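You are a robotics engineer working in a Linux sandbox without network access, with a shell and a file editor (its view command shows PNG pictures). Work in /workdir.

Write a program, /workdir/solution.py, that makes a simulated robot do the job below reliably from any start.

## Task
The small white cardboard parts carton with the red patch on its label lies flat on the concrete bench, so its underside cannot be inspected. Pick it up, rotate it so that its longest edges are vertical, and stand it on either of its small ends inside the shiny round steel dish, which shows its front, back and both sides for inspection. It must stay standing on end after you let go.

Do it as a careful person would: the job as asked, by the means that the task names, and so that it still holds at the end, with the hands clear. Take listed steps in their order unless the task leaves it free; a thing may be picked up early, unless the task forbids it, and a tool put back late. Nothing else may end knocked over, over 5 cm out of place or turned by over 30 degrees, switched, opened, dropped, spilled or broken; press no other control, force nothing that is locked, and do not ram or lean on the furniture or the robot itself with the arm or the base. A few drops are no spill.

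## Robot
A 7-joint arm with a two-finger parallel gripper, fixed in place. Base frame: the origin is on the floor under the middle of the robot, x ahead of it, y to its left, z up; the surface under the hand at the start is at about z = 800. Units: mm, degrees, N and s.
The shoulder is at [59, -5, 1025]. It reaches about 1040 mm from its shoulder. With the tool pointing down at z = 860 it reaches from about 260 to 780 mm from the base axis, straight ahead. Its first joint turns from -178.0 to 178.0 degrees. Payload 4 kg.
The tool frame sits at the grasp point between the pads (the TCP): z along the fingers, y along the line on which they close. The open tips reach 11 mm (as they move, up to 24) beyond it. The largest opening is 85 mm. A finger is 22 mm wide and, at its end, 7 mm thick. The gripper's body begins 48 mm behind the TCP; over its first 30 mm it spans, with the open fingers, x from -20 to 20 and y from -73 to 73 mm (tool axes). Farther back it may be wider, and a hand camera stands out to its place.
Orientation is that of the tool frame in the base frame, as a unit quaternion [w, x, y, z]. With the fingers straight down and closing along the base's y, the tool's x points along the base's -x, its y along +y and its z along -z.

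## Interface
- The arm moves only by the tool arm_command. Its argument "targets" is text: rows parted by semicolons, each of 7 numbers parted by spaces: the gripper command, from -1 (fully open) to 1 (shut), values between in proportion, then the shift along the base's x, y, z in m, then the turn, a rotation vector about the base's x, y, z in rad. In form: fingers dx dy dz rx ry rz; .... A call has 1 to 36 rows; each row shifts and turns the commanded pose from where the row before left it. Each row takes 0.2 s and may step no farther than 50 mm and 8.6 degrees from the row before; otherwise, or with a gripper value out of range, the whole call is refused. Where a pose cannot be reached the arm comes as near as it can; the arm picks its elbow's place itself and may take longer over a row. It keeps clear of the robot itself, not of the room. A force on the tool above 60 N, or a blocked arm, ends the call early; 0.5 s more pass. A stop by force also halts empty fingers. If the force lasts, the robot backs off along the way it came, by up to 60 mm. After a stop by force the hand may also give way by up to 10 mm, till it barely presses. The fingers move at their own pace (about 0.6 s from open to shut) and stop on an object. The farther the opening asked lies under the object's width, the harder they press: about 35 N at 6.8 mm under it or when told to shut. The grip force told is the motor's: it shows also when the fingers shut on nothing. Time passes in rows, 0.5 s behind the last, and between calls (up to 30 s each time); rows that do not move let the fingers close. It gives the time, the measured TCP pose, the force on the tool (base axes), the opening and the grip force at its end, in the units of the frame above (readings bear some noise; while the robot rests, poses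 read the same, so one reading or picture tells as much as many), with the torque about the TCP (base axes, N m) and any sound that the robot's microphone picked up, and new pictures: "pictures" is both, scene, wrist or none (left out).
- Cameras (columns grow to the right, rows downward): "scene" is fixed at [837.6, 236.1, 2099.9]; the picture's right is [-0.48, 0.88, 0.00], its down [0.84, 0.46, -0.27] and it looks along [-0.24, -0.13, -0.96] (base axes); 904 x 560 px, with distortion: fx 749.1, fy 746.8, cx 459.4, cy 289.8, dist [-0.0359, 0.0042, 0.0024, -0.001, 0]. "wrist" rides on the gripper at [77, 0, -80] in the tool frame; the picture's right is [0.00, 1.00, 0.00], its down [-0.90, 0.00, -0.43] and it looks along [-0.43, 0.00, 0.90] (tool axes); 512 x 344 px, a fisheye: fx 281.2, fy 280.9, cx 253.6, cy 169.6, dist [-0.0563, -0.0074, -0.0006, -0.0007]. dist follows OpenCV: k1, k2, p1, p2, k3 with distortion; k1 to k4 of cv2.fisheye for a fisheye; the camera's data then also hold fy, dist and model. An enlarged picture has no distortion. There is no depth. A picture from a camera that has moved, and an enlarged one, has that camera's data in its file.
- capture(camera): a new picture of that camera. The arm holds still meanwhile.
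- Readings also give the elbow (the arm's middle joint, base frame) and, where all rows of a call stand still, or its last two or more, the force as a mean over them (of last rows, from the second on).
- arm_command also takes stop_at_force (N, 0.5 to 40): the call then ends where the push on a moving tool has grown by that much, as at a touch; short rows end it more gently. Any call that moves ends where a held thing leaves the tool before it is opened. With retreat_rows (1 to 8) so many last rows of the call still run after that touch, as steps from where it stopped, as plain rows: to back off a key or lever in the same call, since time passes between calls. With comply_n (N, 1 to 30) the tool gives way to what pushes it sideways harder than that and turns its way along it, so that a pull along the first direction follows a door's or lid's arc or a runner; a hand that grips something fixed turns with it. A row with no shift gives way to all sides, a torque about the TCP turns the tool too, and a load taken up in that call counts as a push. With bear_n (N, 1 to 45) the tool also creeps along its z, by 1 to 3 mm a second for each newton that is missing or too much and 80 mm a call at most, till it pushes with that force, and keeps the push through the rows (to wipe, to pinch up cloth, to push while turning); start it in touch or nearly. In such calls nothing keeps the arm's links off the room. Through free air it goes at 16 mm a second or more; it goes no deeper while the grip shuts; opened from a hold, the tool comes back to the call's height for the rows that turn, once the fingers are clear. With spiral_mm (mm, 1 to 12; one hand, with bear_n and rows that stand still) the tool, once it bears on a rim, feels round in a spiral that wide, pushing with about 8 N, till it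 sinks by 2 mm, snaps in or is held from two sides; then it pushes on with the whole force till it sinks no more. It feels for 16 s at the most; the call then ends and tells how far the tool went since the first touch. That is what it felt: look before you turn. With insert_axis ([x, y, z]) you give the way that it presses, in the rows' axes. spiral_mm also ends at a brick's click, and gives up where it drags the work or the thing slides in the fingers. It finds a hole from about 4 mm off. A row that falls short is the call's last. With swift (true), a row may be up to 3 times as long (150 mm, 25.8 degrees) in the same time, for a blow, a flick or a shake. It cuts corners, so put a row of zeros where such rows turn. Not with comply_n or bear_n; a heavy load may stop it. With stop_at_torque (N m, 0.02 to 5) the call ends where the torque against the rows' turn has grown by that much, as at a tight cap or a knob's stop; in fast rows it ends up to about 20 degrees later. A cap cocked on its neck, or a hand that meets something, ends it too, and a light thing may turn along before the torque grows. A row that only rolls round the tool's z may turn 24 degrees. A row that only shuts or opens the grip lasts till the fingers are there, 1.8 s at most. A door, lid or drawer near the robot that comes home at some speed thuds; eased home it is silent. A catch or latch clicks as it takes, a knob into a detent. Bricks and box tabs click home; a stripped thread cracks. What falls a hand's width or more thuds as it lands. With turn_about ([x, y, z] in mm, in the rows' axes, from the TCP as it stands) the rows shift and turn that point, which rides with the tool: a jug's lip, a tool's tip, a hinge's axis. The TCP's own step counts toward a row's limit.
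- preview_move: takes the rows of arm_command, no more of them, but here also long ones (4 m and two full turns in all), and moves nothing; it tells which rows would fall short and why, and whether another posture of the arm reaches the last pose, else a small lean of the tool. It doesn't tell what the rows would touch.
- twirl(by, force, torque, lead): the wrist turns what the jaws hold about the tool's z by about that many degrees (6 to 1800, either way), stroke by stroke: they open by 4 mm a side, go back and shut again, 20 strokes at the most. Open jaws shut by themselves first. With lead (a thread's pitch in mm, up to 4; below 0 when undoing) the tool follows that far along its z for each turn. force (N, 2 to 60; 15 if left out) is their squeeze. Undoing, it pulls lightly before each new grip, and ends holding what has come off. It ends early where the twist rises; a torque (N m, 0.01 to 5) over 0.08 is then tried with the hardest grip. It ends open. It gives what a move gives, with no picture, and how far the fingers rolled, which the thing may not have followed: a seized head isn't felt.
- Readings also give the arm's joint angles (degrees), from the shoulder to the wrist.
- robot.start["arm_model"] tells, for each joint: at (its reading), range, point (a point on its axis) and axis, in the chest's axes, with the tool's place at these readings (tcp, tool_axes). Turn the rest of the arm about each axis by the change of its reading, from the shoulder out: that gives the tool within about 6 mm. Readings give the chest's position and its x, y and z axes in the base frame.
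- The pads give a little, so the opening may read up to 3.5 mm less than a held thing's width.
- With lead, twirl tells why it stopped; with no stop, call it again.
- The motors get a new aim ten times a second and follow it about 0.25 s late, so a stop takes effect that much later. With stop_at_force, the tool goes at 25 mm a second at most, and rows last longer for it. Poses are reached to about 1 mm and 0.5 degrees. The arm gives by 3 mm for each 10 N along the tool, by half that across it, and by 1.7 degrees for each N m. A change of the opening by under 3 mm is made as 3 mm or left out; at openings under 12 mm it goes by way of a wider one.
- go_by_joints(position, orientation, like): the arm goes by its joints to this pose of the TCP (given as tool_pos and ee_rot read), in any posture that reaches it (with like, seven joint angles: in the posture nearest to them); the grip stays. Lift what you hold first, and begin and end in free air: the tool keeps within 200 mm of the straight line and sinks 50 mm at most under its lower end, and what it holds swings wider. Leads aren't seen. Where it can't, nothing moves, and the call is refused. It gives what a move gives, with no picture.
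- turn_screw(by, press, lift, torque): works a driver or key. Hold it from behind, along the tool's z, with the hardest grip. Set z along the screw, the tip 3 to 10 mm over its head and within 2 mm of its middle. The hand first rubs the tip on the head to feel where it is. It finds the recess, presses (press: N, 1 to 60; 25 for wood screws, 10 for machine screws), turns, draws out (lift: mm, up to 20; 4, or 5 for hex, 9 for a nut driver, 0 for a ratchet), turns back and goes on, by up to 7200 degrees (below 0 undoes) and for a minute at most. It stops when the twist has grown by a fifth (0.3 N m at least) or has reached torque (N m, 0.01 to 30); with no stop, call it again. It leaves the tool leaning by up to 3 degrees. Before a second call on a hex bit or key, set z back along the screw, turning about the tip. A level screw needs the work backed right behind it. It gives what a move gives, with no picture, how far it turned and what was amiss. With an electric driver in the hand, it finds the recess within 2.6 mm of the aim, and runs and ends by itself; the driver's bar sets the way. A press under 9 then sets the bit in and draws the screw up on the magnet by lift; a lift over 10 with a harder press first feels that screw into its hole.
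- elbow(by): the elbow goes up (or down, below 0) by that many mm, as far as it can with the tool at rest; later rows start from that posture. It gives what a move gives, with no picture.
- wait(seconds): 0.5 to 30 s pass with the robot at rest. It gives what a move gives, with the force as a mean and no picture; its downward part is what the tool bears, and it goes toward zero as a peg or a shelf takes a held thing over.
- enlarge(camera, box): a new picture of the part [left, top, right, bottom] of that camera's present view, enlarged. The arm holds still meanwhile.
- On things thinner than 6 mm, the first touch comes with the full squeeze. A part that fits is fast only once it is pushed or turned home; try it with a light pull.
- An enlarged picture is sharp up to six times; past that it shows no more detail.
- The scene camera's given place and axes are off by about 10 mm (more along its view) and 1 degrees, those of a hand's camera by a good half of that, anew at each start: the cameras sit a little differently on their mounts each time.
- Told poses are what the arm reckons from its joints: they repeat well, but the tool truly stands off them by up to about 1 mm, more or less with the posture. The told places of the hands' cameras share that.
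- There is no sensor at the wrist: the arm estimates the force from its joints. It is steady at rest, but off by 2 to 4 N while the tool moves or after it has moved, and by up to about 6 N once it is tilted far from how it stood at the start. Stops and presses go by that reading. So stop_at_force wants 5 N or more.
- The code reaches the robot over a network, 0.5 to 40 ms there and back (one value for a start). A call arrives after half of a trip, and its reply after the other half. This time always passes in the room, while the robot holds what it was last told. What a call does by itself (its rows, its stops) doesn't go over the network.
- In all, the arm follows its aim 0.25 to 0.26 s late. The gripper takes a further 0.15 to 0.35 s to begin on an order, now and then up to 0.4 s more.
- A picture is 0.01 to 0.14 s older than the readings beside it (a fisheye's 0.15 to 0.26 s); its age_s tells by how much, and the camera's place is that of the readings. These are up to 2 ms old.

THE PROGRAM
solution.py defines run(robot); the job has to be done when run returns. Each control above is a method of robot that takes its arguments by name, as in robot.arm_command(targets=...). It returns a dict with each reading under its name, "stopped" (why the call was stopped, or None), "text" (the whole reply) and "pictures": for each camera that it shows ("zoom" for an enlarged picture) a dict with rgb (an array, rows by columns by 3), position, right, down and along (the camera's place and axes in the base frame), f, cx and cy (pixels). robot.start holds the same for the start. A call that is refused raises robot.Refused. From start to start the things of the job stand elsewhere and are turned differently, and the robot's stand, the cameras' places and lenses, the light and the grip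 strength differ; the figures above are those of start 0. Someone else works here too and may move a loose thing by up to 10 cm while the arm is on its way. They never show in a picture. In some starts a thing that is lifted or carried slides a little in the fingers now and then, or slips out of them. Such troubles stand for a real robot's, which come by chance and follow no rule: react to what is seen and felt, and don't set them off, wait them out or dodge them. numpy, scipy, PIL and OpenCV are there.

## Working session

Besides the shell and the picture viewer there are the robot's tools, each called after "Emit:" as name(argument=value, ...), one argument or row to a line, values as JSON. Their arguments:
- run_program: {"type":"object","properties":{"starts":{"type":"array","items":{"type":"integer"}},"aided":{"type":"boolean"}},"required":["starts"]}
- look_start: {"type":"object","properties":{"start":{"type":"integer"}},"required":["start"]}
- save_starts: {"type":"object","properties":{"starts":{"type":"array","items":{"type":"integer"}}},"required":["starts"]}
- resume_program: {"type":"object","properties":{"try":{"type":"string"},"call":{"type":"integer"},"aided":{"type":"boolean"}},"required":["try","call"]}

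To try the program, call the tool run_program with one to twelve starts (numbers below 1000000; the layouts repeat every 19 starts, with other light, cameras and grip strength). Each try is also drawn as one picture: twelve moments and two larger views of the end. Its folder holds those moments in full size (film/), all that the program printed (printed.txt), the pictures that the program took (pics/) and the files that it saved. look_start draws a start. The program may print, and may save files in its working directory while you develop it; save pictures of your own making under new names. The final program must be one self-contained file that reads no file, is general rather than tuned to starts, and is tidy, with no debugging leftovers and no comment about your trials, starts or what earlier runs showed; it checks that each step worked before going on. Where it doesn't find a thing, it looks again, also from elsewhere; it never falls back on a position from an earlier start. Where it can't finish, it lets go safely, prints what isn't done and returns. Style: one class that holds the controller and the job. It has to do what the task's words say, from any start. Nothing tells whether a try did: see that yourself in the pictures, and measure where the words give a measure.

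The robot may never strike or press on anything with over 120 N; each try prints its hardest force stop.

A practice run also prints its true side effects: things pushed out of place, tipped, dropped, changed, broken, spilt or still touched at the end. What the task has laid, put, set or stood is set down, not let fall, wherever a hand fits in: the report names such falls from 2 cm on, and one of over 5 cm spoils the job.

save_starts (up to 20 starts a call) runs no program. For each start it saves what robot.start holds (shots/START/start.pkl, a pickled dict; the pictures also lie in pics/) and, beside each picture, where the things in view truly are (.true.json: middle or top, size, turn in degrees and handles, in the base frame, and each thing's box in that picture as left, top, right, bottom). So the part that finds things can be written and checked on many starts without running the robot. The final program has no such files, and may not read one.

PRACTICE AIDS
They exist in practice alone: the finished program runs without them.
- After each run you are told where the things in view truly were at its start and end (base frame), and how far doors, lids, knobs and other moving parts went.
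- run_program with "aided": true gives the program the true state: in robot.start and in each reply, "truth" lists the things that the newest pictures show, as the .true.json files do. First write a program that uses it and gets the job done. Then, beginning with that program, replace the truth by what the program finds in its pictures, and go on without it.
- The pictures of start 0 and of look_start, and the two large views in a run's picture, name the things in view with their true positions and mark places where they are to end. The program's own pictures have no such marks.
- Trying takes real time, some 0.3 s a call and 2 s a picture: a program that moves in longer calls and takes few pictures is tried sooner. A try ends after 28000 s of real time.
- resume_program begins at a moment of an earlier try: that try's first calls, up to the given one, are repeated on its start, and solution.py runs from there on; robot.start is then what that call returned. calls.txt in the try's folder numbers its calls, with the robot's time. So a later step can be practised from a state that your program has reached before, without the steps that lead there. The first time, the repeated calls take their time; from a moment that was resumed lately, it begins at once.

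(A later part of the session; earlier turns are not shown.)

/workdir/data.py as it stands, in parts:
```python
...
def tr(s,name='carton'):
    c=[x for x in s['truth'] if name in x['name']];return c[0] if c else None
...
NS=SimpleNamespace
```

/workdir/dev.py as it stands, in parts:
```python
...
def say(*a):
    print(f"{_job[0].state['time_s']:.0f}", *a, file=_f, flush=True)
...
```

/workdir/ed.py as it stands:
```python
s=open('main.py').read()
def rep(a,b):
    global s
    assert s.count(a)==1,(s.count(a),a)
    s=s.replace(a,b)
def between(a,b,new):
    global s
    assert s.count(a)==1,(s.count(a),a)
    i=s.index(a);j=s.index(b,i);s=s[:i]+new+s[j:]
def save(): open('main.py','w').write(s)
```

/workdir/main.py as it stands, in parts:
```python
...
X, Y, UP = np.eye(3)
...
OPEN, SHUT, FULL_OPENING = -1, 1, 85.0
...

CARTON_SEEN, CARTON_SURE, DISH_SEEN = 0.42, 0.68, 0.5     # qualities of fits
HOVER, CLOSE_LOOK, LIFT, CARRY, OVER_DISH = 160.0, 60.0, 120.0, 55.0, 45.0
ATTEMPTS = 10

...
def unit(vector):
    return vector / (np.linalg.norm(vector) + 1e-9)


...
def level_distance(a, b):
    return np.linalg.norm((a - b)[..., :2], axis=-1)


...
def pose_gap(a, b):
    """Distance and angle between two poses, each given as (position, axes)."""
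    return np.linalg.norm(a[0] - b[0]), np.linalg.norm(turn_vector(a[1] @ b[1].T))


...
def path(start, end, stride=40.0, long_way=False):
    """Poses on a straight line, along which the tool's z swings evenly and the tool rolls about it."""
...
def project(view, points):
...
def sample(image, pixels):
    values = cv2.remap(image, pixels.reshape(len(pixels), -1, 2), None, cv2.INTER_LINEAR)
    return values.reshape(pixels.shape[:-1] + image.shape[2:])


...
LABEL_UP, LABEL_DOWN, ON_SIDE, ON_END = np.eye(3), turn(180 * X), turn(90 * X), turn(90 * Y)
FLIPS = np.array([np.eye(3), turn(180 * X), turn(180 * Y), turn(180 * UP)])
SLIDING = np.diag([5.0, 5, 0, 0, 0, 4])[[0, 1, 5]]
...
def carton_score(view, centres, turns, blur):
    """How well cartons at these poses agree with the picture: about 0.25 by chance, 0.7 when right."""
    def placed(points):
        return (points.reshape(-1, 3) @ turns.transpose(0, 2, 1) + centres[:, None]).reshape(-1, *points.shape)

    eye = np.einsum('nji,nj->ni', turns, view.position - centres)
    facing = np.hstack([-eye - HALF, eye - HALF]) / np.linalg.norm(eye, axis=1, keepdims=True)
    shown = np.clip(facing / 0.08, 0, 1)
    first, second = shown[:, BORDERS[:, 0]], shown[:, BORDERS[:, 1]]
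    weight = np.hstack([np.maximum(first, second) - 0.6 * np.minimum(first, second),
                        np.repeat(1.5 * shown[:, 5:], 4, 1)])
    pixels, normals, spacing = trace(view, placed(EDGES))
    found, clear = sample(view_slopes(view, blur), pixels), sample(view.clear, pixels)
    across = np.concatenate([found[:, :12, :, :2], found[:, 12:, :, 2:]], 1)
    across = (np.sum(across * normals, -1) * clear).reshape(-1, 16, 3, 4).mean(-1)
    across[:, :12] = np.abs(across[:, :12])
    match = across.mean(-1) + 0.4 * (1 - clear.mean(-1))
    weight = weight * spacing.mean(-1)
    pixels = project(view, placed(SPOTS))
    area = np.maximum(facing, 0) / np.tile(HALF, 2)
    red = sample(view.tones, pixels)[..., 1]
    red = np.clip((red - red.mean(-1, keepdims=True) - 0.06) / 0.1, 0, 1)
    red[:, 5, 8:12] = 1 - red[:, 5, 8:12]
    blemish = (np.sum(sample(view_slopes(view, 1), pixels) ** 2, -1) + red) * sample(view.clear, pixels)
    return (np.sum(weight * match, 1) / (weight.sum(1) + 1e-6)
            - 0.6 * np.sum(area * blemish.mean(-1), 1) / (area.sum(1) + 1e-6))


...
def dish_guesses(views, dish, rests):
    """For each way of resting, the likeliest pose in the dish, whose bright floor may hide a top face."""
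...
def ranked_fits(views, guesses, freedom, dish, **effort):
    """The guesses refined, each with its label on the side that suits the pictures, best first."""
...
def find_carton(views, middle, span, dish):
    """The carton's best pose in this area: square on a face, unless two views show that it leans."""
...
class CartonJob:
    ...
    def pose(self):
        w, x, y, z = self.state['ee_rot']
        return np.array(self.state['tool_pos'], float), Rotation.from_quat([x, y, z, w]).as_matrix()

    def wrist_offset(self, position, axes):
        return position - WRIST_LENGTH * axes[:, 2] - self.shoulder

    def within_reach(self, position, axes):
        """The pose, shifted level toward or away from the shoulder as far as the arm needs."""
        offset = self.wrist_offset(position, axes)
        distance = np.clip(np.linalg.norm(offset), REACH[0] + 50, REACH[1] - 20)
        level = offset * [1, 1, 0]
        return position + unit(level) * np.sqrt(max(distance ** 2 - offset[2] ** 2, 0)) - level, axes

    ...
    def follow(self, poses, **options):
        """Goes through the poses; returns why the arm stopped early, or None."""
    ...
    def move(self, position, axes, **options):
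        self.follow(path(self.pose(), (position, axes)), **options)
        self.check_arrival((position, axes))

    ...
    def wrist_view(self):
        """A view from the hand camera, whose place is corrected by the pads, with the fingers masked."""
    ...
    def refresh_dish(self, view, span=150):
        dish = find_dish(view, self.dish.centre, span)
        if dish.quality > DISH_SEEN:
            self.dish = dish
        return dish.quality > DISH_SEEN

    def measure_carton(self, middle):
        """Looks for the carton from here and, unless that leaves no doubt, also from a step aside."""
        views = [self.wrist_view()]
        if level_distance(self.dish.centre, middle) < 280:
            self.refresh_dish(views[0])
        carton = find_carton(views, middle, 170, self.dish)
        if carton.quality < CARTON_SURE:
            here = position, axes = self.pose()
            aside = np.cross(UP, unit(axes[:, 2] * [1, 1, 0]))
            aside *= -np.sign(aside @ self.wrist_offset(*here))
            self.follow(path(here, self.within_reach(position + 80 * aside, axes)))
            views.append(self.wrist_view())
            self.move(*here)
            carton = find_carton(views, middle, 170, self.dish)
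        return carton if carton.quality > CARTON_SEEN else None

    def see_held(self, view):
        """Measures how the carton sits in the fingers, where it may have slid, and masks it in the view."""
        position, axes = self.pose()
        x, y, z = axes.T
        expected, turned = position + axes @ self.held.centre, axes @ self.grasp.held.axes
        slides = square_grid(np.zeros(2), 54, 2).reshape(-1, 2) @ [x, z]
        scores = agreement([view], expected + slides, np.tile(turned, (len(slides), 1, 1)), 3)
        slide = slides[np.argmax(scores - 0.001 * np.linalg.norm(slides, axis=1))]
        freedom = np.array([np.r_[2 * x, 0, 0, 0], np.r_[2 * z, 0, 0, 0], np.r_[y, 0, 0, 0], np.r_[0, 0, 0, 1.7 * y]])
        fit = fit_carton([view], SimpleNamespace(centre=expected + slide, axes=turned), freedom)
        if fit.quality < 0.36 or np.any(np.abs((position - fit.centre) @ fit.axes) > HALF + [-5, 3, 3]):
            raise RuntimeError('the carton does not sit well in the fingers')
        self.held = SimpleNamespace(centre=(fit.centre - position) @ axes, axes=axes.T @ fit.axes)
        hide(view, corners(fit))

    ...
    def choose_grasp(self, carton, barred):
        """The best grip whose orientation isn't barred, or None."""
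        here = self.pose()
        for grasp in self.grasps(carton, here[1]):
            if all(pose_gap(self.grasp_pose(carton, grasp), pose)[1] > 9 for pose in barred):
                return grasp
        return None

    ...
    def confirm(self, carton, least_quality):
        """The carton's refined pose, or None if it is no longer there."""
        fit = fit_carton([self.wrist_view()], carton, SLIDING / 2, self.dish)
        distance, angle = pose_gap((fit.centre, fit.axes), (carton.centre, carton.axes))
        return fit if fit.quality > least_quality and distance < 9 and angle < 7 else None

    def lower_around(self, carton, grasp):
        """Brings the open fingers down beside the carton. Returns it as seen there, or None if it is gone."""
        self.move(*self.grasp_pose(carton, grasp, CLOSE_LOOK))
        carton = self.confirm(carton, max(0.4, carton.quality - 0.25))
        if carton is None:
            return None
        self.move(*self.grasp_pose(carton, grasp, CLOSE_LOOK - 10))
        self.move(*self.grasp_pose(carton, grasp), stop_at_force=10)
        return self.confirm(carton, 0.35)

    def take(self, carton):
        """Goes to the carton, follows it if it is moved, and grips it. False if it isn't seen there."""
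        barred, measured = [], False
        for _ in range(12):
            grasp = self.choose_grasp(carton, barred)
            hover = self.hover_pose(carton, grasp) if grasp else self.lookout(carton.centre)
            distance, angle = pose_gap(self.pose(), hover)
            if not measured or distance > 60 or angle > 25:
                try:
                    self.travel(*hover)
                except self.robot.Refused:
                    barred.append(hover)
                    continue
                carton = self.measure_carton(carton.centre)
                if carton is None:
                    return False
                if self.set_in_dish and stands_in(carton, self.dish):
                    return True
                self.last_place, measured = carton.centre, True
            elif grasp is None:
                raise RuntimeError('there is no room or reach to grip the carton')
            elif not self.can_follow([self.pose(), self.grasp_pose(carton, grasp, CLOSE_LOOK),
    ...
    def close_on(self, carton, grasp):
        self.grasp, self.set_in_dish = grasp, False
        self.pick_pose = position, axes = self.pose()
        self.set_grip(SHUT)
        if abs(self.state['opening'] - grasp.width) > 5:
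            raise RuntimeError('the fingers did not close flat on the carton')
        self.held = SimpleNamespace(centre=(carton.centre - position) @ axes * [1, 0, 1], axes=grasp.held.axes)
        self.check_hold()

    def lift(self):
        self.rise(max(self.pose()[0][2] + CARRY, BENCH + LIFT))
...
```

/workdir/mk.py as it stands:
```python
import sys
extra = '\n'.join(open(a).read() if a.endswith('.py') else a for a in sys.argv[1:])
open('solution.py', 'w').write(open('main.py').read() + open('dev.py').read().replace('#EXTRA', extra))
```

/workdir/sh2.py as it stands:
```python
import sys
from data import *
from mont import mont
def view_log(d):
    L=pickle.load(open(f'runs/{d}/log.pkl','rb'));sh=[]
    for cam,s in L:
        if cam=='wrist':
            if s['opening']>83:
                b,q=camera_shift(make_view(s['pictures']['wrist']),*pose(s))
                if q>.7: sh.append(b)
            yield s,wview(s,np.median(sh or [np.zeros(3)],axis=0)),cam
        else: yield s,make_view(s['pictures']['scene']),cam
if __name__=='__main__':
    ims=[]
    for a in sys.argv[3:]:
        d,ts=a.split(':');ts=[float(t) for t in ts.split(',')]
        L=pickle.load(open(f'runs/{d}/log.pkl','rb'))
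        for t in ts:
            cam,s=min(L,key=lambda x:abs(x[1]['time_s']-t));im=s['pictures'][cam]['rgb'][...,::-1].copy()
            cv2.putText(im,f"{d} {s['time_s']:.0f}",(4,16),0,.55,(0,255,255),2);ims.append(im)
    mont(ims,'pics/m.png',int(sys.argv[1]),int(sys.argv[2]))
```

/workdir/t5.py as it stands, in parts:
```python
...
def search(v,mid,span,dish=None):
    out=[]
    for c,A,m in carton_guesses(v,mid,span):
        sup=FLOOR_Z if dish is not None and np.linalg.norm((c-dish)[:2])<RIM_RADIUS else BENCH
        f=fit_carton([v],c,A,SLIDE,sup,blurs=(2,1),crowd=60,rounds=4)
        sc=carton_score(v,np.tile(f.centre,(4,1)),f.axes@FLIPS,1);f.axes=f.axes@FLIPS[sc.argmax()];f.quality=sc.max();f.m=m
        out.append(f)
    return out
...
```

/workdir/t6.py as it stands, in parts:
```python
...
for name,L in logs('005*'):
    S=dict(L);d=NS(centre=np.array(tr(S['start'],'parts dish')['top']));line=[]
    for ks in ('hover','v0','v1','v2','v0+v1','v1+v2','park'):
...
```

```bash
cd /workdir && for d in runs/012_start{301,310}; do echo "== $d"; cut -c1-130 $d/dev.txt | head -60; done
```

```text
== runs/012_start301
1 dish S [683.  85.] q0.82 [-11.  12.]
2 find S [494, 276, 818] q0.70 tilt0 up2 err[-10, 10, 0]
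2 REFUSED [402. 304. 986.] it found no way there; nothing moved
2 REFUSED [433. 295. 987.] it found no way there; nothing moved
2 REFUSED [398. 288. 986.] it found no way there; nothing moved
2 REFUSED [408. 320. 986.] it found no way there; nothing moved
2 REFUSED [515. 229. 986.] it found no way there; nothing moved
19 swing [431. 284. 987.] [-72. -41. -94. 110. -29.  39. -23.]
19 dish W [687.  77.] q0.64 [-7.  4.]
19 find W [503, 266, 818] q0.79 tilt0 up2 err[-1, 0, 0]
22 confirm [503, 266, 818] q0.75 tilt0 up2 err[-1, 0, 0] moved 0.6 0.2
26 confirm [503, 266, 818] q0.59 tilt0 up2 err[-1, 0, 0] moved 0.1 0.1
28 grip 64.9 26.0 cost 27 el 55 az -8 skew 10 [-101.  -47. -128.  116.  -48.   10.   -8.]
30 see_held [505, 266, 907] q0.30 tilt2 up2 err[0, -1, -2] moved 1.6 2.2
30 SETBACK the carton does not sit well in the fingers
38 STOP stopped in row 33: the force on the tool changed by as much  [497.5, 268.9, 827.8] [1.2, 0.8, 0.1] 63.9
38 let go; foot z 800.8 [1.2, 0.8, 0.1]
45 find W [503, 267, 818] q0.80 tilt0 up2 err[-2, 0, 0]
47 dish W [689.  76.] q0.69 [-5.  3.]
47 find W [503, 267, 818] q0.76 tilt0 up2 err[-2, 0, 0]
50 confirm [504, 267, 818] q0.76 tilt0 up2 err[-1, 0, 0] moved 0.9 0.0
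54 confirm [504, 267, 818] q0.55 tilt0 up2 err[-1, 0, 0] moved 0.2 0.4
56 grip 60.0 26.9 cost -10 el 45 az -15 skew 0 [ -88.  -60. -118.  116.  -49.   10.  -24.]
58 see_held [505, 268, 909] q0.62 tilt1 up2 err[0, 0, -2] moved 1.9 0.6
65 HARNESS DROP 0.68 [604. 116. 940.] dish [689.  76. 814.] ir/runs/012_start301
65 SETBACK the carton is not in the fingers
69 find W [674, 12, 864] q0.35 tilt0 up0 err[51, -162, 26]
71 find S [611, 191, 818] q0.48 tilt0 up2 err[-12, 17, -20]
87 swing [581. 282. 986.] [  59.   60.   41.   42.    9.   98. -104.]
87 dish W [692.  76.] q0.70 [-2.  3.]
87 find W [626, 171, 818] q0.42 tilt0 up2 err[3, -3, -20]
93 find WW [622, 175, 838] q0.66 tilt25 up2 err[-1, 1, 0]
110 swing [ 629.  159. 1009.] [-16.  59. -74.  49.  38.  94.  72.]
111 dish W [692.  74.] q0.62 [-2.  1.]
111 find W [624, 178, 818] q0.46 tilt0 up2 err[1, 4, -20]
115 find WW [624, 173, 839] q0.61 tilt28 up2 err[1, -1, 1]
125 confirm [624, 174, 839] q0.70 tilt28 up2 err[1, 0, 1] moved 0.6 0.2
129 confirm [624, 174, 839] q0.67 tilt28 up2 err[1, 0, 1] moved 0.3 0.2
131 grip 60.0 27.0 cost 2 el 73 az 107 skew 0 [-18.  68. -70.  67.  46.  74.  68.]
133 see_held [625, 175, 907] q0.58 tilt27 up2 err[1, 0, -1] moved 1.1 0.5
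137 carried az 25 [-53.  70. -89. 108.  94.  42. 146.]
138 see_held [661, 55, 920] q0.46 tilt4 up0 err[-1, 0, 2] moved 4.9 3.5
138 dish W [693.  75.] q0.76 [-1.  2.]
139 see_held [695, 77, 908] q0.51 tilt3 up0 err[1, 1, 2] moved 0.7 0.6
139 dish W [693.  77.] q0.69 [-1.  4.]
144 STOP stopped in row 18: the force on the tool changed by as much  [686.1, 71.6, 875.2] [2.0, 2.0, 1.2] 60.0
144 let go; foot z 815.2 [2.0, 2.0, 1.2]
148 left_standing [695, 78, 864] q0.53 tilt0 up0 err[3, 2, 0] moved 2.7 0.5
148 dish W [693.  75.] q0.67 [-1.  2.]
150 END
== runs/012_start310
1 dish S [ 709. -182.] q0.77 [  7. -12.]
2 find S [558, 155, 818] q0.73 tilt0 up2 err[13, -15, 0]
20 swing [487. 220. 986.] [-85. -56. -96.  96. -17.  54. -62.]
21 find W [548, 169, 818] q0.65 tilt0 up2 err[3, -1, 0]
24 find WW [548, 169, 818] q0.63 tilt0 up2 err[3, -1, 1]
30 confirm [546, 169, 818] q0.68 tilt0 up2 err[1, -1, 1] moved 1.3 0.0
34 confirm [546, 169, 818] q0.64 tilt0 up2 err[1, -1, 1] moved 0.4 0.1
36 grip 59.9 32.0 cost -7 el 45 az -41 skew 0 [ -98.  -66. -112.  105.  -29.   29.  -58.]
38 see_held [546, 169, 907] q0.50 tilt0 up2 err[1, -1, 2] moved 0.9 0.0
46 HARNESS DROP 0.97 [ 664. -188.  926.] dish [ 709. -182.  814.] ir/runs/012_start310
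46 SETBACK the carton is not in the fingers
49 find W [673, -184, 864] q0.46 tilt0 up0 err[-3, -4, 0]
60 swing [ 577. -193. 1032.] [-43.  16.  -9. 110. -56.  31.  84.]
60 dish W [ 706. -165.] q0.60 [4. 5.]
60 find W [714, -184, 832] q0.32 tilt0 up2 err[38, -4, -32]
65 find WW [679, -178, 864] q0.40 tilt0 up0 err[3, 2, 0]
74 find S [312, -264, 830] q0.39 tilt0 up1 err[-364, -84, -34]
89 swing [ 411. -270. 1005.] [ -10.   56.   46.   52.   -5.  117. -133.]
90 find W [369, -215, 818] q0.25 tilt0 up2 err[-307, -35, -46]
94 find WW [401, -151, 850] q0.26 tilt0 up0 err[-275, 29, -14]
105 swing [ 594. -168. 1020.] [  4.  16.  28. 105. -23.  27.  23.]
106 find W [805, -360, 818] q0.28 tilt0 up2 err[129, -180, -46]
108 find S [604, -168, 830] q0.34 tilt0 up1 err[-72, 12, -34]
114 find W [679, -179, 864] q0.54 tilt0 up0 err[3, 1, 0]
118 dish W [ 704. -165.] q0.59 False
118 find W [678, -178, 864] q0.35 tilt0 up0 err[2, 2, 0]
122 find WW [678, -178, 864] q0.41 tilt0 up0 err[2, 2, 0]
131 find S [393, -72, 830] q0.36 tilt0 up1 err[-283, 108, -34]
143 swing [ 393.   27. 1005.] [-99. -49. -95. 103.  -4.  71. -88.]
144 find W [396, -73, 830] q0.41 tilt0 up1 err[-280, 107, -34]
148 find WW [395, 42, 850] q0.34 tilt0 up0 err[-281, 222, -14]
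156 swing [ 578.   -0. 1020.] [-21.  12. -25. 111.  15.  24. -14.]
157 find W [681, -180, 864] q0.40 tilt0 up0 err[5, 0, 0]
162 dish W [ 704. -165.] q0.62 False
162 find W [708, -160, 832] q0.31 tilt0 up2 err[32, 20, -32]
166 find WW [678, -178, 864] q0.41 tilt0 up0 err[2, 2, 0]
174 find S [393, -71, 830] q0.36 tilt0 up1 err[-283, 109, -34]
181 find W [794, 271, 830] q0.22 tilt0 up1 err[118, 451, -34]
182 find S [393, -72, 830] q0.38 tilt0 up1 err[-283, 108, -34]
192 swing [ 394.   27. 1005.] [-99. -48. -97. 102.  -3.  71. -90.]
193 find W [396, -71, 830] q0.41 tilt0 up1 err[-280, 109, -34]
196 find WW [449, 39, 818] q0.36 tilt0 up2 err[-227, 219, -46]
206 swing [ 510. -271. 1020.] [ -2.  12.  37. 111. -28.  26.  30.]
207 find W [676, -178, 864] q0.46 tilt0 up0 err[0, 2, 0]
212 swing [ 579. -186. 1032.] [-39.  15.  -5. 110. -58.  30.  84.]
213 dish W [ 701. -165.] q0.57 False
213 find W [678, -179, 864] q0.32 tilt0 up0 err[2, 1, 0]
218 find WW [678, -178, 864] q0.39 tilt0 up0 err[2, 2, 0]
227 find S [393, -71, 830] q0.37 tilt0 up1 err[-283, 109, -34]
239 swing [ 393.   27. 1005.] [-99. -49. -96. 103.  -4.  71. -89.]
240 find W [396, -71, 830] q0.39 tilt0 up1 err[-280, 109, -34]
244 find WW [449, 40, 818] q0.36 tilt0 up2 err[-227, 220, -46]
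252 swing [ 748.   -0. 1020.] [ -9.  32. -14.  79.  14.  35. -10.]
253 find W [733, -141, 864] q0.44 tilt0 up0 err[57, 39, 0]
259 swing [ 681.  -60. 1032.] [ 45.  42.  58.  82.   4.  47. -63.]
260 dish W [ 703. -168.] q0.52 [1. 2.]
260 find W [678, -183, 864] q0.50 tilt0 up0 err[2, -3, 0]
264 find WW [678, -182, 864] q0.43 tilt0 up0 err[2, -2, 0]
280 swing [ 582. -193. 1032.] [-40.  16.  -6. 109. -57.  32.  85.]
281 dish W [ 705. -165.] q0.61 False
```

```bash
cd /workdir && for d in runs/012_start{303,311}; do echo "== $d"; grep -E "grip|STOP|HARN|SETB|see_held|find" $d/dev.txt | cut -c1-120 ; done
```

```text
== runs/012_start303
2 find S [621, 141, 818] q0.77 tilt0 up2 err[-2, 2, 0]
19 find W [626, 139, 818] q0.70 tilt0 up2 err[3, 0, 0]
28 grip 60.1 20.7 cost -5 el 45 az -52 skew 0 [  51.   53.   25.   90.   38.   45. -116.]
30 STOP stopped in row 3: the held thing left the tool; the commande [619.8, 145.1, 920.0] [1.0, -0.6, -0.2] 0.0
30 SETBACK the carton is not in the fingers
33 find W [634, 132, 818] q0.76 tilt0 up2 err[3, 0, 0]
36 find W [634, 132, 818] q0.72 tilt0 up2 err[3, 0, 0]
45 grip 60.1 20.4 cost -6 el 45 az -49 skew 0 [  51.   53.   27.   91.   38.   41. -115.]
47 see_held [632, 132, 910] q0.57 tilt1 up2 err[0, 0, -1] moved 1.4 0.7
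50 HARNESS DROP 0.44 [685.  58. 930.] dish [857. -31. 814.] ir/runs/012_start303
50 SETBACK the carton is not in the fingers
54 find W [700, 92, 818] q0.60 tilt0 up2 err[3, -1, 0]
68 find W [694, 95, 818] q0.73 tilt0 up2 err[-3, 2, 0]
77 grip 60.1 20.9 cost 6 el 50 az 95 skew 0 [-28.  77. -60.  51.  19.  73.  90.]
78 STOP stopped in row 3: the held thing left the tool; the commande [696.4, 88.4, 919.6] [1.2, -0.1, 1.6] 38.0
78 SETBACK the carton is not in the fingers
83 find W [698, 122, 818] q0.77 tilt0 up2 err[-3, 1, 0]
85 find W [698, 123, 818] q0.73 tilt0 up2 err[-3, 2, 0]
94 grip 60.1 21.1 cost 1 el 45 az 97 skew 0 [-25.  79. -61.  46.  16.  76.  94.]
96 see_held [698, 121, 909] q0.62 tilt1 up2 err[-1, 0, -2] moved 1.1 0.8
98 STOP stopped in row 6: the held thing left the tool; the commande [694.2, 71.3, 922.8] [1.4, 0.0, 1.2] 9.1
98 SETBACK the carton is not in the fingers
102 find W [723, 101, 818] q0.76 tilt0 up2 err[-3, 0, 0]
115 find W [729, 100, 818] q0.70 tilt0 up2 err[3, -1, 0]
124 grip 60.1 21.4 cost -3 el 45 az -66 skew 0 [ 46.  71.  49.  56.  -1.  62. -91.]
126 see_held [727, 100, 910] q0.59 tilt1 up2 err[0, -1, -1] moved 1.3 1.2
130 see_held [829, -47, 920] q0.54 tilt1 up0 err[1, 1, -1] moved 1.3 0.3
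132 see_held [855, -34, 909] q0.54 tilt1 up0 err[0, 0, 0] moved 1.1 1.4
138 STOP stopped in row 18: the force on the tool changed by as much  [849.6, -38.2, 872.3] [2.1, -1.4, 1.9] 60.1
== runs/012_start311
2 find S [570, 296, 818] q0.74 tilt0 up2 err[-3, -16, 0]
11 find W [574, 314, 818] q0.76 tilt0 up2 err[1, 2, 0]
20 grip 60.0 19.8 cost -16 el 45 az 26 skew 0 [ 17.  44. -25. 120. -36. -34.  37.]
22 STOP stopped in row 3: the held thing left the tool; the commande [566.2, 308.9, 919.8] [-0.9, 0.5, -2.4] 9.2
22 SETBACK the carton is not in the fingers
26 find W [573, 312, 818] q0.75 tilt0 up2 err[1, 1, 0]
29 find W [573, 312, 818] q0.74 tilt0 up2 err[1, 1, 0]
38 grip 60.0 20.3 cost -16 el 45 az 25 skew 0 [ 25.  42. -14. 120. -28. -30.  24.]
40 STOP stopped in row 3: the held thing left the tool; the commande [565.7, 307.7, 919.4] [-0.5, 1.4, 0.0] 9.2
40 SETBACK the carton is not in the fingers
44 find W [582, 319, 818] q0.78 tilt0 up2 err[1, 2, 0]
47 find W [582, 319, 818] q0.72 tilt0 up2 err[1, 2, 0]
56 grip 60.0 19.3 cost -15 el 45 az 15 skew 0 [ 49.  42.  12. 117. -32. -22.   6.]
57 SETBACK the carton is not in the fingers
60 find W [584, 324, 818] q0.78 tilt0 up2 err[1, 2, 0]
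63 find W [585, 324, 818] q0.73 tilt0 up2 err[2, 2, 0]
73 grip 60.0 19.8 cost -15 el 45 az 15 skew 0 [ 51.  43.  14. 116. -30. -21.   4.]
74 STOP stopped in row 3: the held thing left the tool; the commande [576.0, 321.1, 920.2] [0.0, 0.6, -1.9] 49.6
74 SETBACK the carton is not in the fingers
78 find W [583, 328, 818] q0.76 tilt0 up2 err[1, 2, 0]
80 find W [583, 328, 818] q0.72 tilt0 up2 err[1, 2, 0]
90 grip 60.0 19.9 cost -15 el 45 az 15 skew 0 [ 52.  43.  16. 116. -28. -20.   1.]
92 STOP stopped in row 3: the held thing left the tool; the commande [573.8, 325.9, 919.9] [-0.4, 0.5, -1.2] 0.0
92 SETBACK the carton is not in the fingers
95 find W [598, 333, 818] q0.77 tilt0 up2 err[1, 2, 0]
98 find W [598, 333, 818] q0.73 tilt0 up2 err[1, 2, 0]
107 grip 60.0 19.3 cost -15 el 45 az 19 skew 0 [ 46.  43.  11. 114. -22. -20.   2.]
109 see_held [598, 332, 911] q0.59 tilt0 up2 err[1, 0, 0] moved 0.7 0.4
115 HARNESS DROP 0.97 [593. -66. 927.] dish [633. -50. 814.] ir/runs/012_start311
115 SETBACK the carton is not in the fingers
119 find W [622, -29, 832] q0.62 tilt0 up2 err[-1, 1, 0]
126 find W [624, -28, 832] q0.54 tilt0 up2 err[1, 2, 0]
131 find WW [624, -28, 832] q0.56 tilt0 up2 err[1, 2, 1]
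146 find W [623, -28, 832] q0.58 tilt0 up2 err[0, 2, 0]
150 find WW [623, -28, 832] q0.63 tilt0 up2 err[0, 2, 1]
166 grip 60.0 20.1 cost 23 el 45 az 68 skew 0 [-53.  61. -48.  86.  -7.  45.  96.]
168 see_held [624, -30, 906] q0.61 tilt0 up2 err[1, 0, 1] moved 0.6 0.3
174 see_held [595, -45, 920] q0.50 tilt2 up0 err[2, 2, 1] moved 0.6 1.0
176 see_held [626, -33, 909] q0.53 tilt1 up0 err[0, 1, 0] moved 1.2 0.2
181 STOP stopped in row 18: the force on the tool changed by as much  [613.3, -38.9, 877.4] [-1.5, 0.4, -0.4] 60.0
```

```bash
cd /workdir && python sh2.py 3 1500 012_start310:49,60,65,114,118,122,144 012_start301:26,30 && cat data.py mont.py
```

```text
import pickle,glob,json,numpy as np,cv2,time
from main import *
def pose(s):
    w,x,y,z=s['ee_rot'];return np.array(s['tool_pos']),Rotation.from_quat([x,y,z,w]).as_matrix()
def tr(s,name='carton'):
    c=[x for x in s['truth'] if name in x['name']];return c[0] if c else None
def logs(pat):
    for d in sorted(glob.glob(f'runs/{pat}/log.pkl')): yield d.split('/')[1],pickle.load(open(d,'rb'))
def draw(im,view,c,R,col=(0,255,0),k=1):
    for i,e in enumerate(EDGES):
        if i>=12 and R[:,2]@(view.position-c)<17: continue
        for q in project(view,e@R.T+c): cv2.circle(im,tuple(((q+.5)*k-.5).round().astype(int).tolist()),1,col if i<12 else (255,0,0),-1)
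def wview(s,off=np.zeros(3),mask=True):
    p,R=pose(s);v=make_view(s['pictures']['wrist'],R@off)
    if mask:
        for lo,hi in hand_boxes(s['opening'])[:9]: hide(v,((lo+hi)/2+SIGNS*(hi-lo)/2)@R.T+p)
    return v
def tilt(A): return np.degrees(np.arccos(min(1,np.abs(A[2]).max())))
NS=SimpleNamespace
import sys,cv2,numpy as np,glob
def mont(files,out,cols=3,w=512):
    ims=[]
    for f in files:
        im=cv2.imread(f) if isinstance(f,str) else f
        im=cv2.resize(im,(w,int(w*im.shape[0]/im.shape[1])),interpolation=cv2.INTER_AREA if w<im.shape[1] else cv2.INTER_CUBIC)
        if isinstance(f,str): cv2.putText(im,f.replace('runs/','').replace('pics/',''),(4,14),0,.45,(0,255,255),1)
        ims.append(im)
    h=max(i.shape[0] for i in ims)
    ims=[np.pad(i,((0,h-i.shape[0]),(0,0),(0,0))) for i in ims]
    while len(ims)%cols: ims.append(np.zeros_like(ims[0]))
    cv2.imwrite(out,np.vstack([np.hstack(ims[i:i+cols]) for i in range(0,len(ims),cols)]))
if __name__=='__main__':
    mont(sys.argv[4:],sys.argv[1],int(sys.argv[2]),int(sys.argv[3]))
```

View /workdir/pics/m.png

```text
read_image /workdir/pics/m.png failed: ret.returncode=1, ret.stderr=b'convert: the picture is 4500x3021 pixels; each side may be at most 4096\n'
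```

```bash
cd /workdir && python sh2.py 3 512 012_start310:49,60,65,114,118,122,144 012_start301:26,30
```

```text
(no output)
```

View /workdir/pics/m.png

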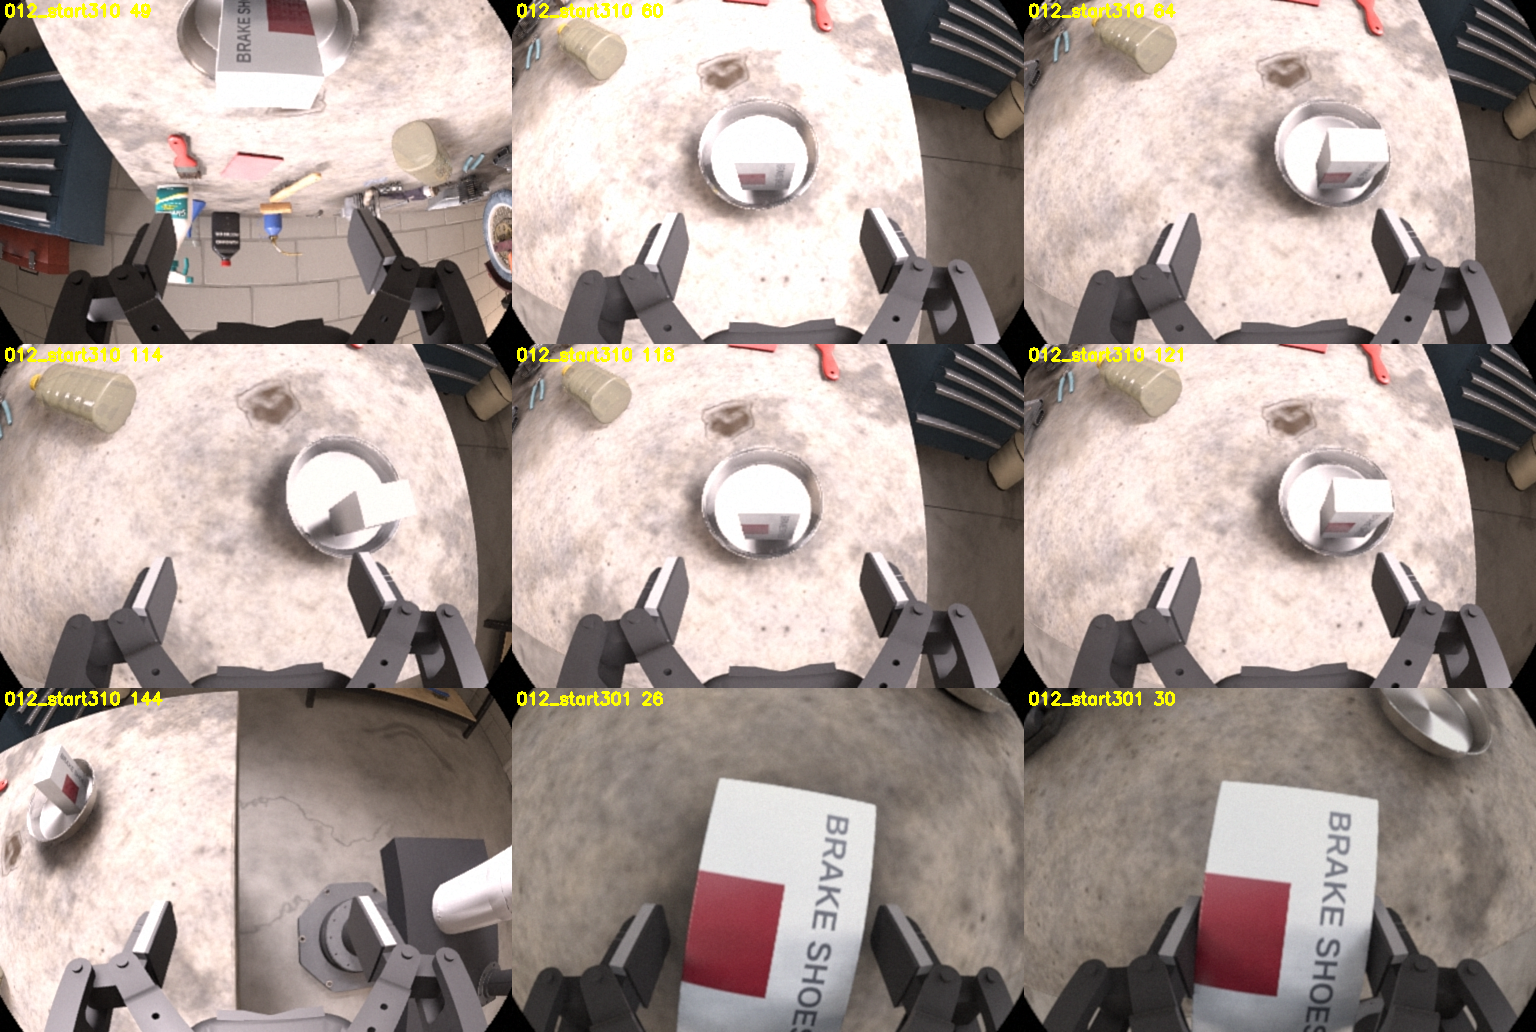

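```bash
cd /workdir && cat > t7.py <<'EOF'
import sys, main
from data import *
from sh2 import view_log
from multiprocessing import Pool
G=float(sys.argv[1])
src=open('main.py').read()
src=src.replace("    match = across.mean(-1) + 0.4 * (1 - clear.mean(-1))\n", "    match = across.mean(-1) + 0.4 * (1 - clear.mean(-1))\n    match[:, :12] += %f * (sample(view.glare, pixels) * clear)[:, :12].mean(-1)\n"%G)
exec(src, main.__dict__)
def work(d):
    out=[];dish=None
    for s,v,cam in view_log(d):
        t=tr(s,'parts dish')
        if t and 'top' in t: dish=NS(centre=np.array(t['top'],float))
        c=tr(s)
        if cam!='wrist' or s['opening']<83 or dish is None or c is None: continue
        v.glare=cv2.erode((s['pictures']['wrist']['rgb'].min(2)>238).astype(np.float32),np.ones((5,5)))
        cc=np.array(c['centre'],float)
        if s['tool_pos'][2]<950: continue
        indish=level_distance(cc,dish.centre)<70
        if indish:
            f=main.find_carton([v],cc,170,dish)
            out.append(('T' if np.linalg.norm(f.centre-cc)<12 else 'F',d,round(s['time_s']),round(float(f.quality),2),int(cc[2]),round(float(v.glare.mean()),3)))
        elif level_distance(cc,dish.centre)>150 and v.glare.mean()>0.003:
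            px=project(v,dish.centre)
            if not(40<px[0]<470 and 30<px[1]<300): continue
            g=list(main.dish_guesses([v],dish,[ON_END,ON_END@FLIPS[2],LABEL_DOWN,ON_SIDE]))
            f=main.ranked_fits([v],g,SLIDING,dish)[0]
            out.append(('E',d,round(s['time_s']),round(float(f.quality),2),int(f.centre[2]),round(float(v.glare.mean()),3)))
    return out
if __name__=='__main__':
    ds=[p.split('/')[1] for p in sorted(glob.glob('runs/01[012]*/log.pkl'))]
    with Pool() as P: R=sum(P.map(work,ds),[])
    for k in 'TFE':
        r=sorted([x for x in R if x[0]==k],key=lambda x:x[3]*(1 if k=='T' else -1))
        print(k,len(r),[(x[1][4:].replace('start',''),)+x[2:] for x in r[:12]])
EOF
nproc; for g in 0 0.25 0.4; do echo G=$g; OMP_NUM_THREADS=1 timeout 550 python t7.py $g; done
```

```text
2
G=0
T 31 [('310', 213, 0.32, 864, 0.152), ('310', 162, 0.33, 864, 0.021), ('310', 118, 0.35, 864, 0.036), ('310', 157, 0.39, 864, 0.037), ('310', 263, 0.42, 864, 0.054), ('310', 338, 0.43, 864, 0.011), ('310', 49, 0.46, 864, 0.035), ('310', 207, 0.46, 864, 0.067), ('310', 217, 0.5, 864, 0.092), ('310', 260, 0.5, 864, 0.052), ('306', 42, 0.51, 831, 0.032), ('310', 193, 0.51, 864, 0.023)]
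F 17 [('310', 181, 0.47, 864, 0.0), ('310', 195, 0.45, 864, 0.07), ('310', 253, 0.44, 864, 0.107), ('310', 341, 0.44, 864, 0.033), ('310', 146, 0.43, 864, 0.021), ('310', 243, 0.42, 864, 0.011), ('310', 325, 0.42, 864, 0.002), ('310', 351, 0.41, 864, 0.054), ('310', 90, 0.4, 864, 0.0), ('310', 93, 0.4, 864, 0.009), ('310', 376, 0.4, 864, 0.067), ('310', 378, 0.4, 864, 0.0)]
E 22 [('55', 11, 0.43, 864, 0.028), ('302', 15, 0.43, 831, 0.048), ('303', 68, 0.43, 864, 0.014), ('302', 22, 0.4, 844, 0.029), ('302', 38, 0.4, 864, 0.029), ('47', 18, 0.38, 844, 0.026), ('305', 13, 0.37, 831, 0.013), ('309', 19, 0.37, 831, 0.013), ('54', 25, 0.36, 864, 0.009), ('58', 19, 0.36, 844, 0.043), ('48', 33, 0.34, 831, 0.029), ('58', 49, 0.34, 844, 0.029)]
G=0.25
T 30 [('310', 213, 0.39, 864, 0.152), ('310', 157, 0.4, 864, 0.037), ('310', 162, 0.4, 864, 0.021), ('310', 118, 0.43, 864, 0.036), ('310', 263, 0.43, 864, 0.054), ('310', 49, 0.47, 864, 0.035), ('310', 207, 0.5, 864, 0.067), ('310', 217, 0.51, 864, 0.092), ('306', 45, 0.52, 831, 0.027), ('310', 193, 0.52, 864, 0.023), ('310', 284, 0.53, 864, 0.071), ('310', 309, 0.53, 864, 0.021)]
F 18 [('310', 181, 0.47, 864, 0.0), ('310', 195, 0.45, 864, 0.07), ('310', 253, 0.45, 864, 0.107), ('310', 341, 0.44, 864, 0.033), ('310', 146, 0.43, 864, 0.021), ('310', 243, 0.42, 864, 0.011), ('310', 325, 0.42, 864, 0.002), ('310', 338, 0.42, 864, 0.011), ('310', 351, 0.42, 864, 0.054), ('310', 90, 0.4, 864, 0.0), ('310', 93, 0.4, 864, 0.009), ('310', 376, 0.4, 864, 0.067)]
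E 22 [('55', 11, 0.43, 864, 0.028), ('302', 15, 0.43, 831, 0.048), ('303', 68, 0.43, 864, 0.014), ('47', 18, 0.42, 844, 0.026), ('47', 15, 0.41, 831, 0.058), ('58', 19, 0.41, 844, 0.043), ('302', 22, 0.41, 844, 0.029), ('302', 38, 0.4, 864, 0.029), ('309', 19, 0.4, 831, 0.013), ('58', 49, 0.39, 844, 0.029), ('58', 39, 0.38, 844, 0.024), ('48', 33, 0.37, 831, 0.029)]
G=0.4
T 28 [('310', 60, 0.43, 864, 0.213), ('310', 213, 0.44, 864, 0.152), ('310', 162, 0.45, 864, 0.021), ('310', 118, 0.47, 864, 0.036), ('310', 49, 0.48, 864, 0.035), ('306', 45, 0.5, 831, 0.027), ('310', 217, 0.51, 864, 0.092), ('310', 207, 0.52, 864, 0.067), ('310', 284, 0.53, 864, 0.071), ('310', 311, 0.53, 864, 0.016), ('310', 121, 0.54, 864, 0.022), ('310', 193, 0.54, 864, 0.023)]
F 20 [('310', 181, 0.47, 864, 0.0), ('310', 195, 0.45, 864, 0.07), ('310', 253, 0.45, 864, 0.107), ('310', 358, 0.45, 864, 0.027), ('310', 341, 0.44, 864, 0.033), ('310', 146, 0.43, 864, 0.021), ('310', 281, 0.43, 864, 0.149), ('310', 106, 0.42, 864, 0.051), ('310', 157, 0.42, 864, 0.037), ('310', 243, 0.42, 864, 0.011), ('310', 325, 0.42, 864, 0.002), ('310', 338, 0.41, 864, 0.011)]
E 22 [('47', 15, 0.45, 831, 0.058), ('47', 18, 0.45, 844, 0.026), ('48', 33, 0.44, 831, 0.029), ('58', 19, 0.44, 844, 0.043), ('302', 22, 0.44, 831, 0.029), ('55', 11, 0.43, 864, 0.028), ('302', 15, 0.43, 831, 0.048), ('303', 68, 0.43, 864, 0.014), ('309', 19, 0.43, 831, 0.013), ('309', 47, 0.43, 831, 0.035), ('48', 18, 0.41, 844, 0.023), ('58', 49, 0.41, 844, 0.029)]
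```

```bash
cd /workdir && cp main.py main_v1.py && python - <<'EOF'
from ed import *
between('    def measure_carton(self, middle):','    def see_held(','''    def measure_carton(self, middle):
        """Looks for the carton from here and, as long as there is doubt, also from either side."""
        here = position, axes = self.pose()
        aside = np.cross(UP, unit(axes[:, 2] * [1, 1, 0]))
        aside *= -np.sign(aside @ self.wrist_offset(*here))
        views = []
        for step, enough in ((0, CARTON_SURE), (80, 0.52), (-100, CARTON_SEEN)):
            if step:
                self.follow(path(self.pose(), self.within_reach(position + step * aside, axes)))
            views.append(self.wrist_view())
            if level_distance(self.dish.centre, middle) < 280:
                self.refresh_dish(views[-1])
            carton = find_carton(views, middle, 170, self.dish)
            if carton.quality > enough:
                break
        if len(views) > 1:
            self.move(*here)
        return carton if carton.quality > CARTON_SEEN else None

''')
rep('CARTON_SEEN, CARTON_SURE, DISH_SEEN = 0.42, 0.68, 0.5','CARTON_SEEN, CARTON_SURE, DISH_SEEN = 0.39, 0.68, 0.5')
rep('ATTEMPTS = 10','ATTEMPTS = 16')
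rep('max(0.4, carton.quality - 0.25)','max(0.33, carton.quality - 0.25)')
rep('return self.confirm(carton, 0.35)','return self.confirm(carton, 0.33)')
rep('''        barred, measured = [], False
        for _ in range(12):
            grasp = self.choose_grasp(carton, barred)
''','''        barred, refused_from_here, measured = [], [], False
        for _ in range(24):
            grasp = self.choose_grasp(carton, barred + refused_from_here)
''')
rep('''                    barred.append(hover)
                    continue
                carton = self.measure''','''                    refused_from_here.append(hover)
                    continue
                refused_from_here = []
                carton = self.measure''')
rep('''        self.set_grip(SHUT)
        if abs(self.state['opening'] - grasp.width) > 5:
''','''        self.set_grip(SHUT)
        for _ in range(4):
            if self.state['opening'] > grasp.width + 1.5:     # wedged askew: each new grip squares it more
                self.set_grip(OPEN)
                self.set_grip(SHUT)
        if not -4 < self.state['opening'] - grasp.width < 2.5:
''')
save()
EOF
cat > h_skew.py <<'EOF'
import os, re, sys
START = int(re.search(r'start(\d+)', os.getcwd()).group(1))
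_Dev = Dev
class Dev(_Dev):
    forced = True
    def grasps(self, carton, axes):
        gs = super().grasps(carton, axes)
        want = 10 if START % 2 else 20
        return [g for g in gs if abs(pose_gap((0*X, g.axes), (0*X, g.held.axes.T))[1] - want) < 2] if self.forced else gs
    def set_grip(self, g):
        super().set_grip(g)
        if g == SHUT: say('SHUT', self.state['opening'], self.state['grip_force']); self.forced = False
EOF
python mk.py h_skew.py
```

```text
(no output)
```

Emit:
run_program(
  starts=[301,312,313,314,315,316],
  aided=true,
)

```text
start 301: the program ran to its end; ended at 58 s after 34 calls; force stops 0; side effects: none; picture: runs/013_start301/film.png
truly, at the start (base frame, mm): white parts carton middle [504.0, 266.0, 817.0], turned 163.0 degrees; parts dish top [694.0, 73.0, 814.0], turned 126.0 degrees
truly, at the end (base frame, mm): white parts carton middle [691.0, 72.0, 864.0], turned -60.0 degrees; parts dish top [694.0, 73.0, 814.0], turned 126.0 degrees; steel parts dish middle [694.0, 73.0, 821.0], turned 126.0 degrees; petrol bottle middle [932.0, 229.0, 843.0], turned 149.0 degrees
Done: the carton stands on end in the dish.

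start 312: the program ran to its end; ended at 49 s after 26 calls; force stops 0; side effects: none; picture: runs/013_start312/film.png
truly, at the start (base frame, mm): white parts carton middle [689.0, 80.0, 817.0], turned -176.0 degrees; parts dish top [748.0, -262.0, 814.0], turned 84.0 degrees; steel parts dish middle [748.0, -262.0, 821.0], turned 84.0 degrees
truly, at the end (base frame, mm): white parts carton middle [745.0, -260.0, 864.0], turned -103.0 degrees; parts dish top [748.0, -262.0, 814.0], turned 84.0 degrees; steel parts dish middle [748.0, -262.0, 821.0], turned 84.0 degrees
Done: the carton stands on end in the dish.

start 313: the program ran to its end; ended at 59 s after 32 calls; force stops 0; side effects: none; picture: runs/013_start313/film.png
truly, at the start (base frame, mm): white parts carton middle [660.0, 13.0, 817.0], turned 141.0 degrees; parts dish top [641.0, -272.0, 814.0], turned -93.0 degrees; steel parts dish middle [641.0, -272.0, 821.0], turned -93.0 degrees
truly, at the end (base frame, mm): white parts carton middle [640.0, -273.0, 864.0], turned 112.0 degrees; parts dish top [641.0, -272.0, 814.0], turned -93.0 degrees; steel parts dish middle [641.0, -272.0, 821.0], turned -93.0 degrees
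Done: the carton stands on end in the dish.

start 314: the program ran to its end; ended at 71 s after 45 calls; force stops 0; side effects: none; picture: runs/013_start314/film.png
truly, at the start (base frame, mm): white parts carton middle [662.0, 51.0, 817.0], turned 151.0 degrees; parts dish top [662.0, -313.0, 814.0], turned 20.0 degrees
truly, at the end (base frame, mm): white parts carton middle [662.0, -314.0, 864.0], turned -139.0 degrees; parts dish top [662.0, -313.0, 814.0], turned 20.0 degrees; steel parts dish middle [662.0, -313.0, 821.0], turned 20.0 degrees
Setback: the carton is not in the fingers.
Done: the carton stands on end in the dish.

start 315: the program ran to its end; ended at 47 s after 29 calls; force stops 0; side effects: none; picture: runs/013_start315/film.png
truly, at the start (base frame, mm): white parts carton middle [648.0, 232.0, 817.0], turned 94.0 degrees; parts dish top [585.0, -136.0, 814.0], turned 70.0 degrees; steel parts dish middle [585.0, -136.0, 821.0], turned 70.0 degrees
truly, at the end (base frame, mm): white parts carton middle [585.0, -134.0, 864.0], turned 85.0 degrees; parts dish top [585.0, -136.0, 814.0], turned 70.0 degrees; steel parts dish middle [585.0, -136.0, 821.0], turned 70.0 degrees
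Done: the carton stands on end in the dish.

start 316: the program ran to its end; ended at 60 s after 33 calls; force stops 0; side effects: none; picture: runs/013_start316/film.png
truly, at the start (base frame, mm): white parts carton middle [724.0, 136.0, 817.0], turned -57.0 degrees; parts dish top [819.0, -65.0, 814.0], turned -91.0 degrees; steel parts dish middle [819.0, -65.0, 821.0], turned -91.0 degrees
truly, at the end (base frame, mm): white parts carton middle [816.0, -65.0, 864.0], turned -57.0 degrees; parts dish top [819.0, -65.0, 814.0], turned -91.0 degrees; steel parts dish middle [819.0, -65.0, 821.0], turned -91.0 degrees; petrol bottle middle [932.0, 179.0, 843.0], turned 149.0 degrees; scouring pad middle [1120.0, -170.0, 805.0]; paint brush middle [1080.0, -310.0, 808.0], turned 5.0 degrees
Done: the carton stands on end in the dish.
```

```bash
cd /workdir && for d in runs/013_*; do echo "== $d"; grep -E "SHUT|grip|SETB|see_held|REF" $d/dev.txt | cut -c1-90 | head -14; done
```

```text
== runs/013_start301
3 REFUSED [398. 288. 986.] it found no way there; nothing moved
3 REFUSED [408. 320. 986.] it found no way there; nothing moved
26 SHUT 63.2 26.7
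29 SHUT 62.1 26.7
32 SHUT 61.6 26.5
35 SHUT 60.7 26.8
35 grip 60.7 26.8 cost 8 el 45 az -8 skew 10 [ -96.  -51. -130.  120.  -45.   -4.  -18.]
36 see_held [506, 267, 909] q0.48 tilt1 up2 err[0, -1, -1] moved 0.8 0.9
45 see_held [661, 59, 920] q0.48 tilt1 up0 err[2, 1, 0] moved 0.7 2.3
46 see_held [693, 77, 908] q0.47 tilt2 up0 err[2, 2, 0] moved 1.2 0.2
== runs/013_start312
27 SHUT 61.2 18.9
27 grip 61.2 18.9 cost 25 el 45 az 24 skew 20 [-27.  51. -38. 111. -18. -16.  54.]
29 see_held [693, 83, 910] q0.39 tilt1 up2 err[2, 0, 1] moved 1.2 0.4
35 see_held [705, -263, 921] q0.43 tilt2 up0 err[1, 0, 2] moved 0.7 2.2
37 see_held [750, -264, 909] q0.46 tilt0 up0 err[1, 0, 2] moved 0.5 2.2
== runs/013_start313
29 SHUT 63.6 20.7
32 SHUT 61.6 21.5
35 SHUT 61.6 21.7
38 SHUT 61.2 21.4
38 grip 61.2 21.4 cost 7 el 45 az -29 skew 10 [ 50.  54.  51. 113.  34.  -6. -90.]
40 see_held [662, 14, 911] q0.50 tilt2 up2 err[0, -1, 0] moved 1.3 2.2
46 see_held [614, -269, 918] q0.44 tilt1 up0 err[0, 2, 0] moved 2.5 2.0
47 see_held [640, -271, 909] q0.43 tilt1 up0 err[0, 2, 0] moved 2.0 2.3
== runs/013_start314
25 SHUT 64.0 33.3
29 SHUT 61.6 36.3
31 SHUT 60.8 36.3
31 grip 60.8 36.3 cost 25 el 45 az -9 skew 20 [ 37.  45.  34. 119.   9. -21. -39.]
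33 SETBACK the carton is not in the fingers
49 SHUT 60.1 36.3
49 grip 60.1 36.3 cost -15 el 45 az -10 skew 0 [ 40.  47.  38. 119.  14. -21. -47.]
50 see_held [661, 52, 909] q0.60 tilt0 up2 err[1, 1, -2] moved 1.7 0.0
57 see_held [641, -331, 920] q0.52 tilt1 up0 err[3, 1, 0] moved 1.0 0.4
59 see_held [664, -311, 908] q0.53 tilt1 up0 err[4, 0, 0] moved 0.7 1.1
== runs/013_start315
26 SHUT 60.0 27.3
26 grip 60.0 27.3 cost 14 el 45 az 84 skew 10 [-26.  69. -55.  79.   8.  40.  79.]
28 see_held [649, 234, 910] q0.54 tilt1 up2 err[0, 0, 0] moved 1.0 1.3
33 see_held [566, -141, 920] q0.52 tilt1 up0 err[1, 0, 1] moved 1.4 2.3
35 see_held [584, -134, 910] q0.55 tilt0 up0 err[0, 0, 2] moved 2.0 2.2
== runs/013_start316
33 SHUT 63.6 19.2
36 SHUT 61.6 20.3
39 SHUT 61.2 20.3
39 grip 61.2 20.3 cost 30 el 45 az -37 skew 20 [ 46.  56.  29.  84.  36.  31. -98.]
41 see_held [726, 135, 909] q0.48 tilt2 up2 err[0, -2, -2] moved 1.3 2.1
46 see_held [784, -78, 914] q0.55 tilt5 up0 err[-1, 1, -1] moved 0.4 2.9
48 see_held [818, -65, 909] q0.57 tilt1 up0 err[1, 1, -1] moved 1.9 1.4
```

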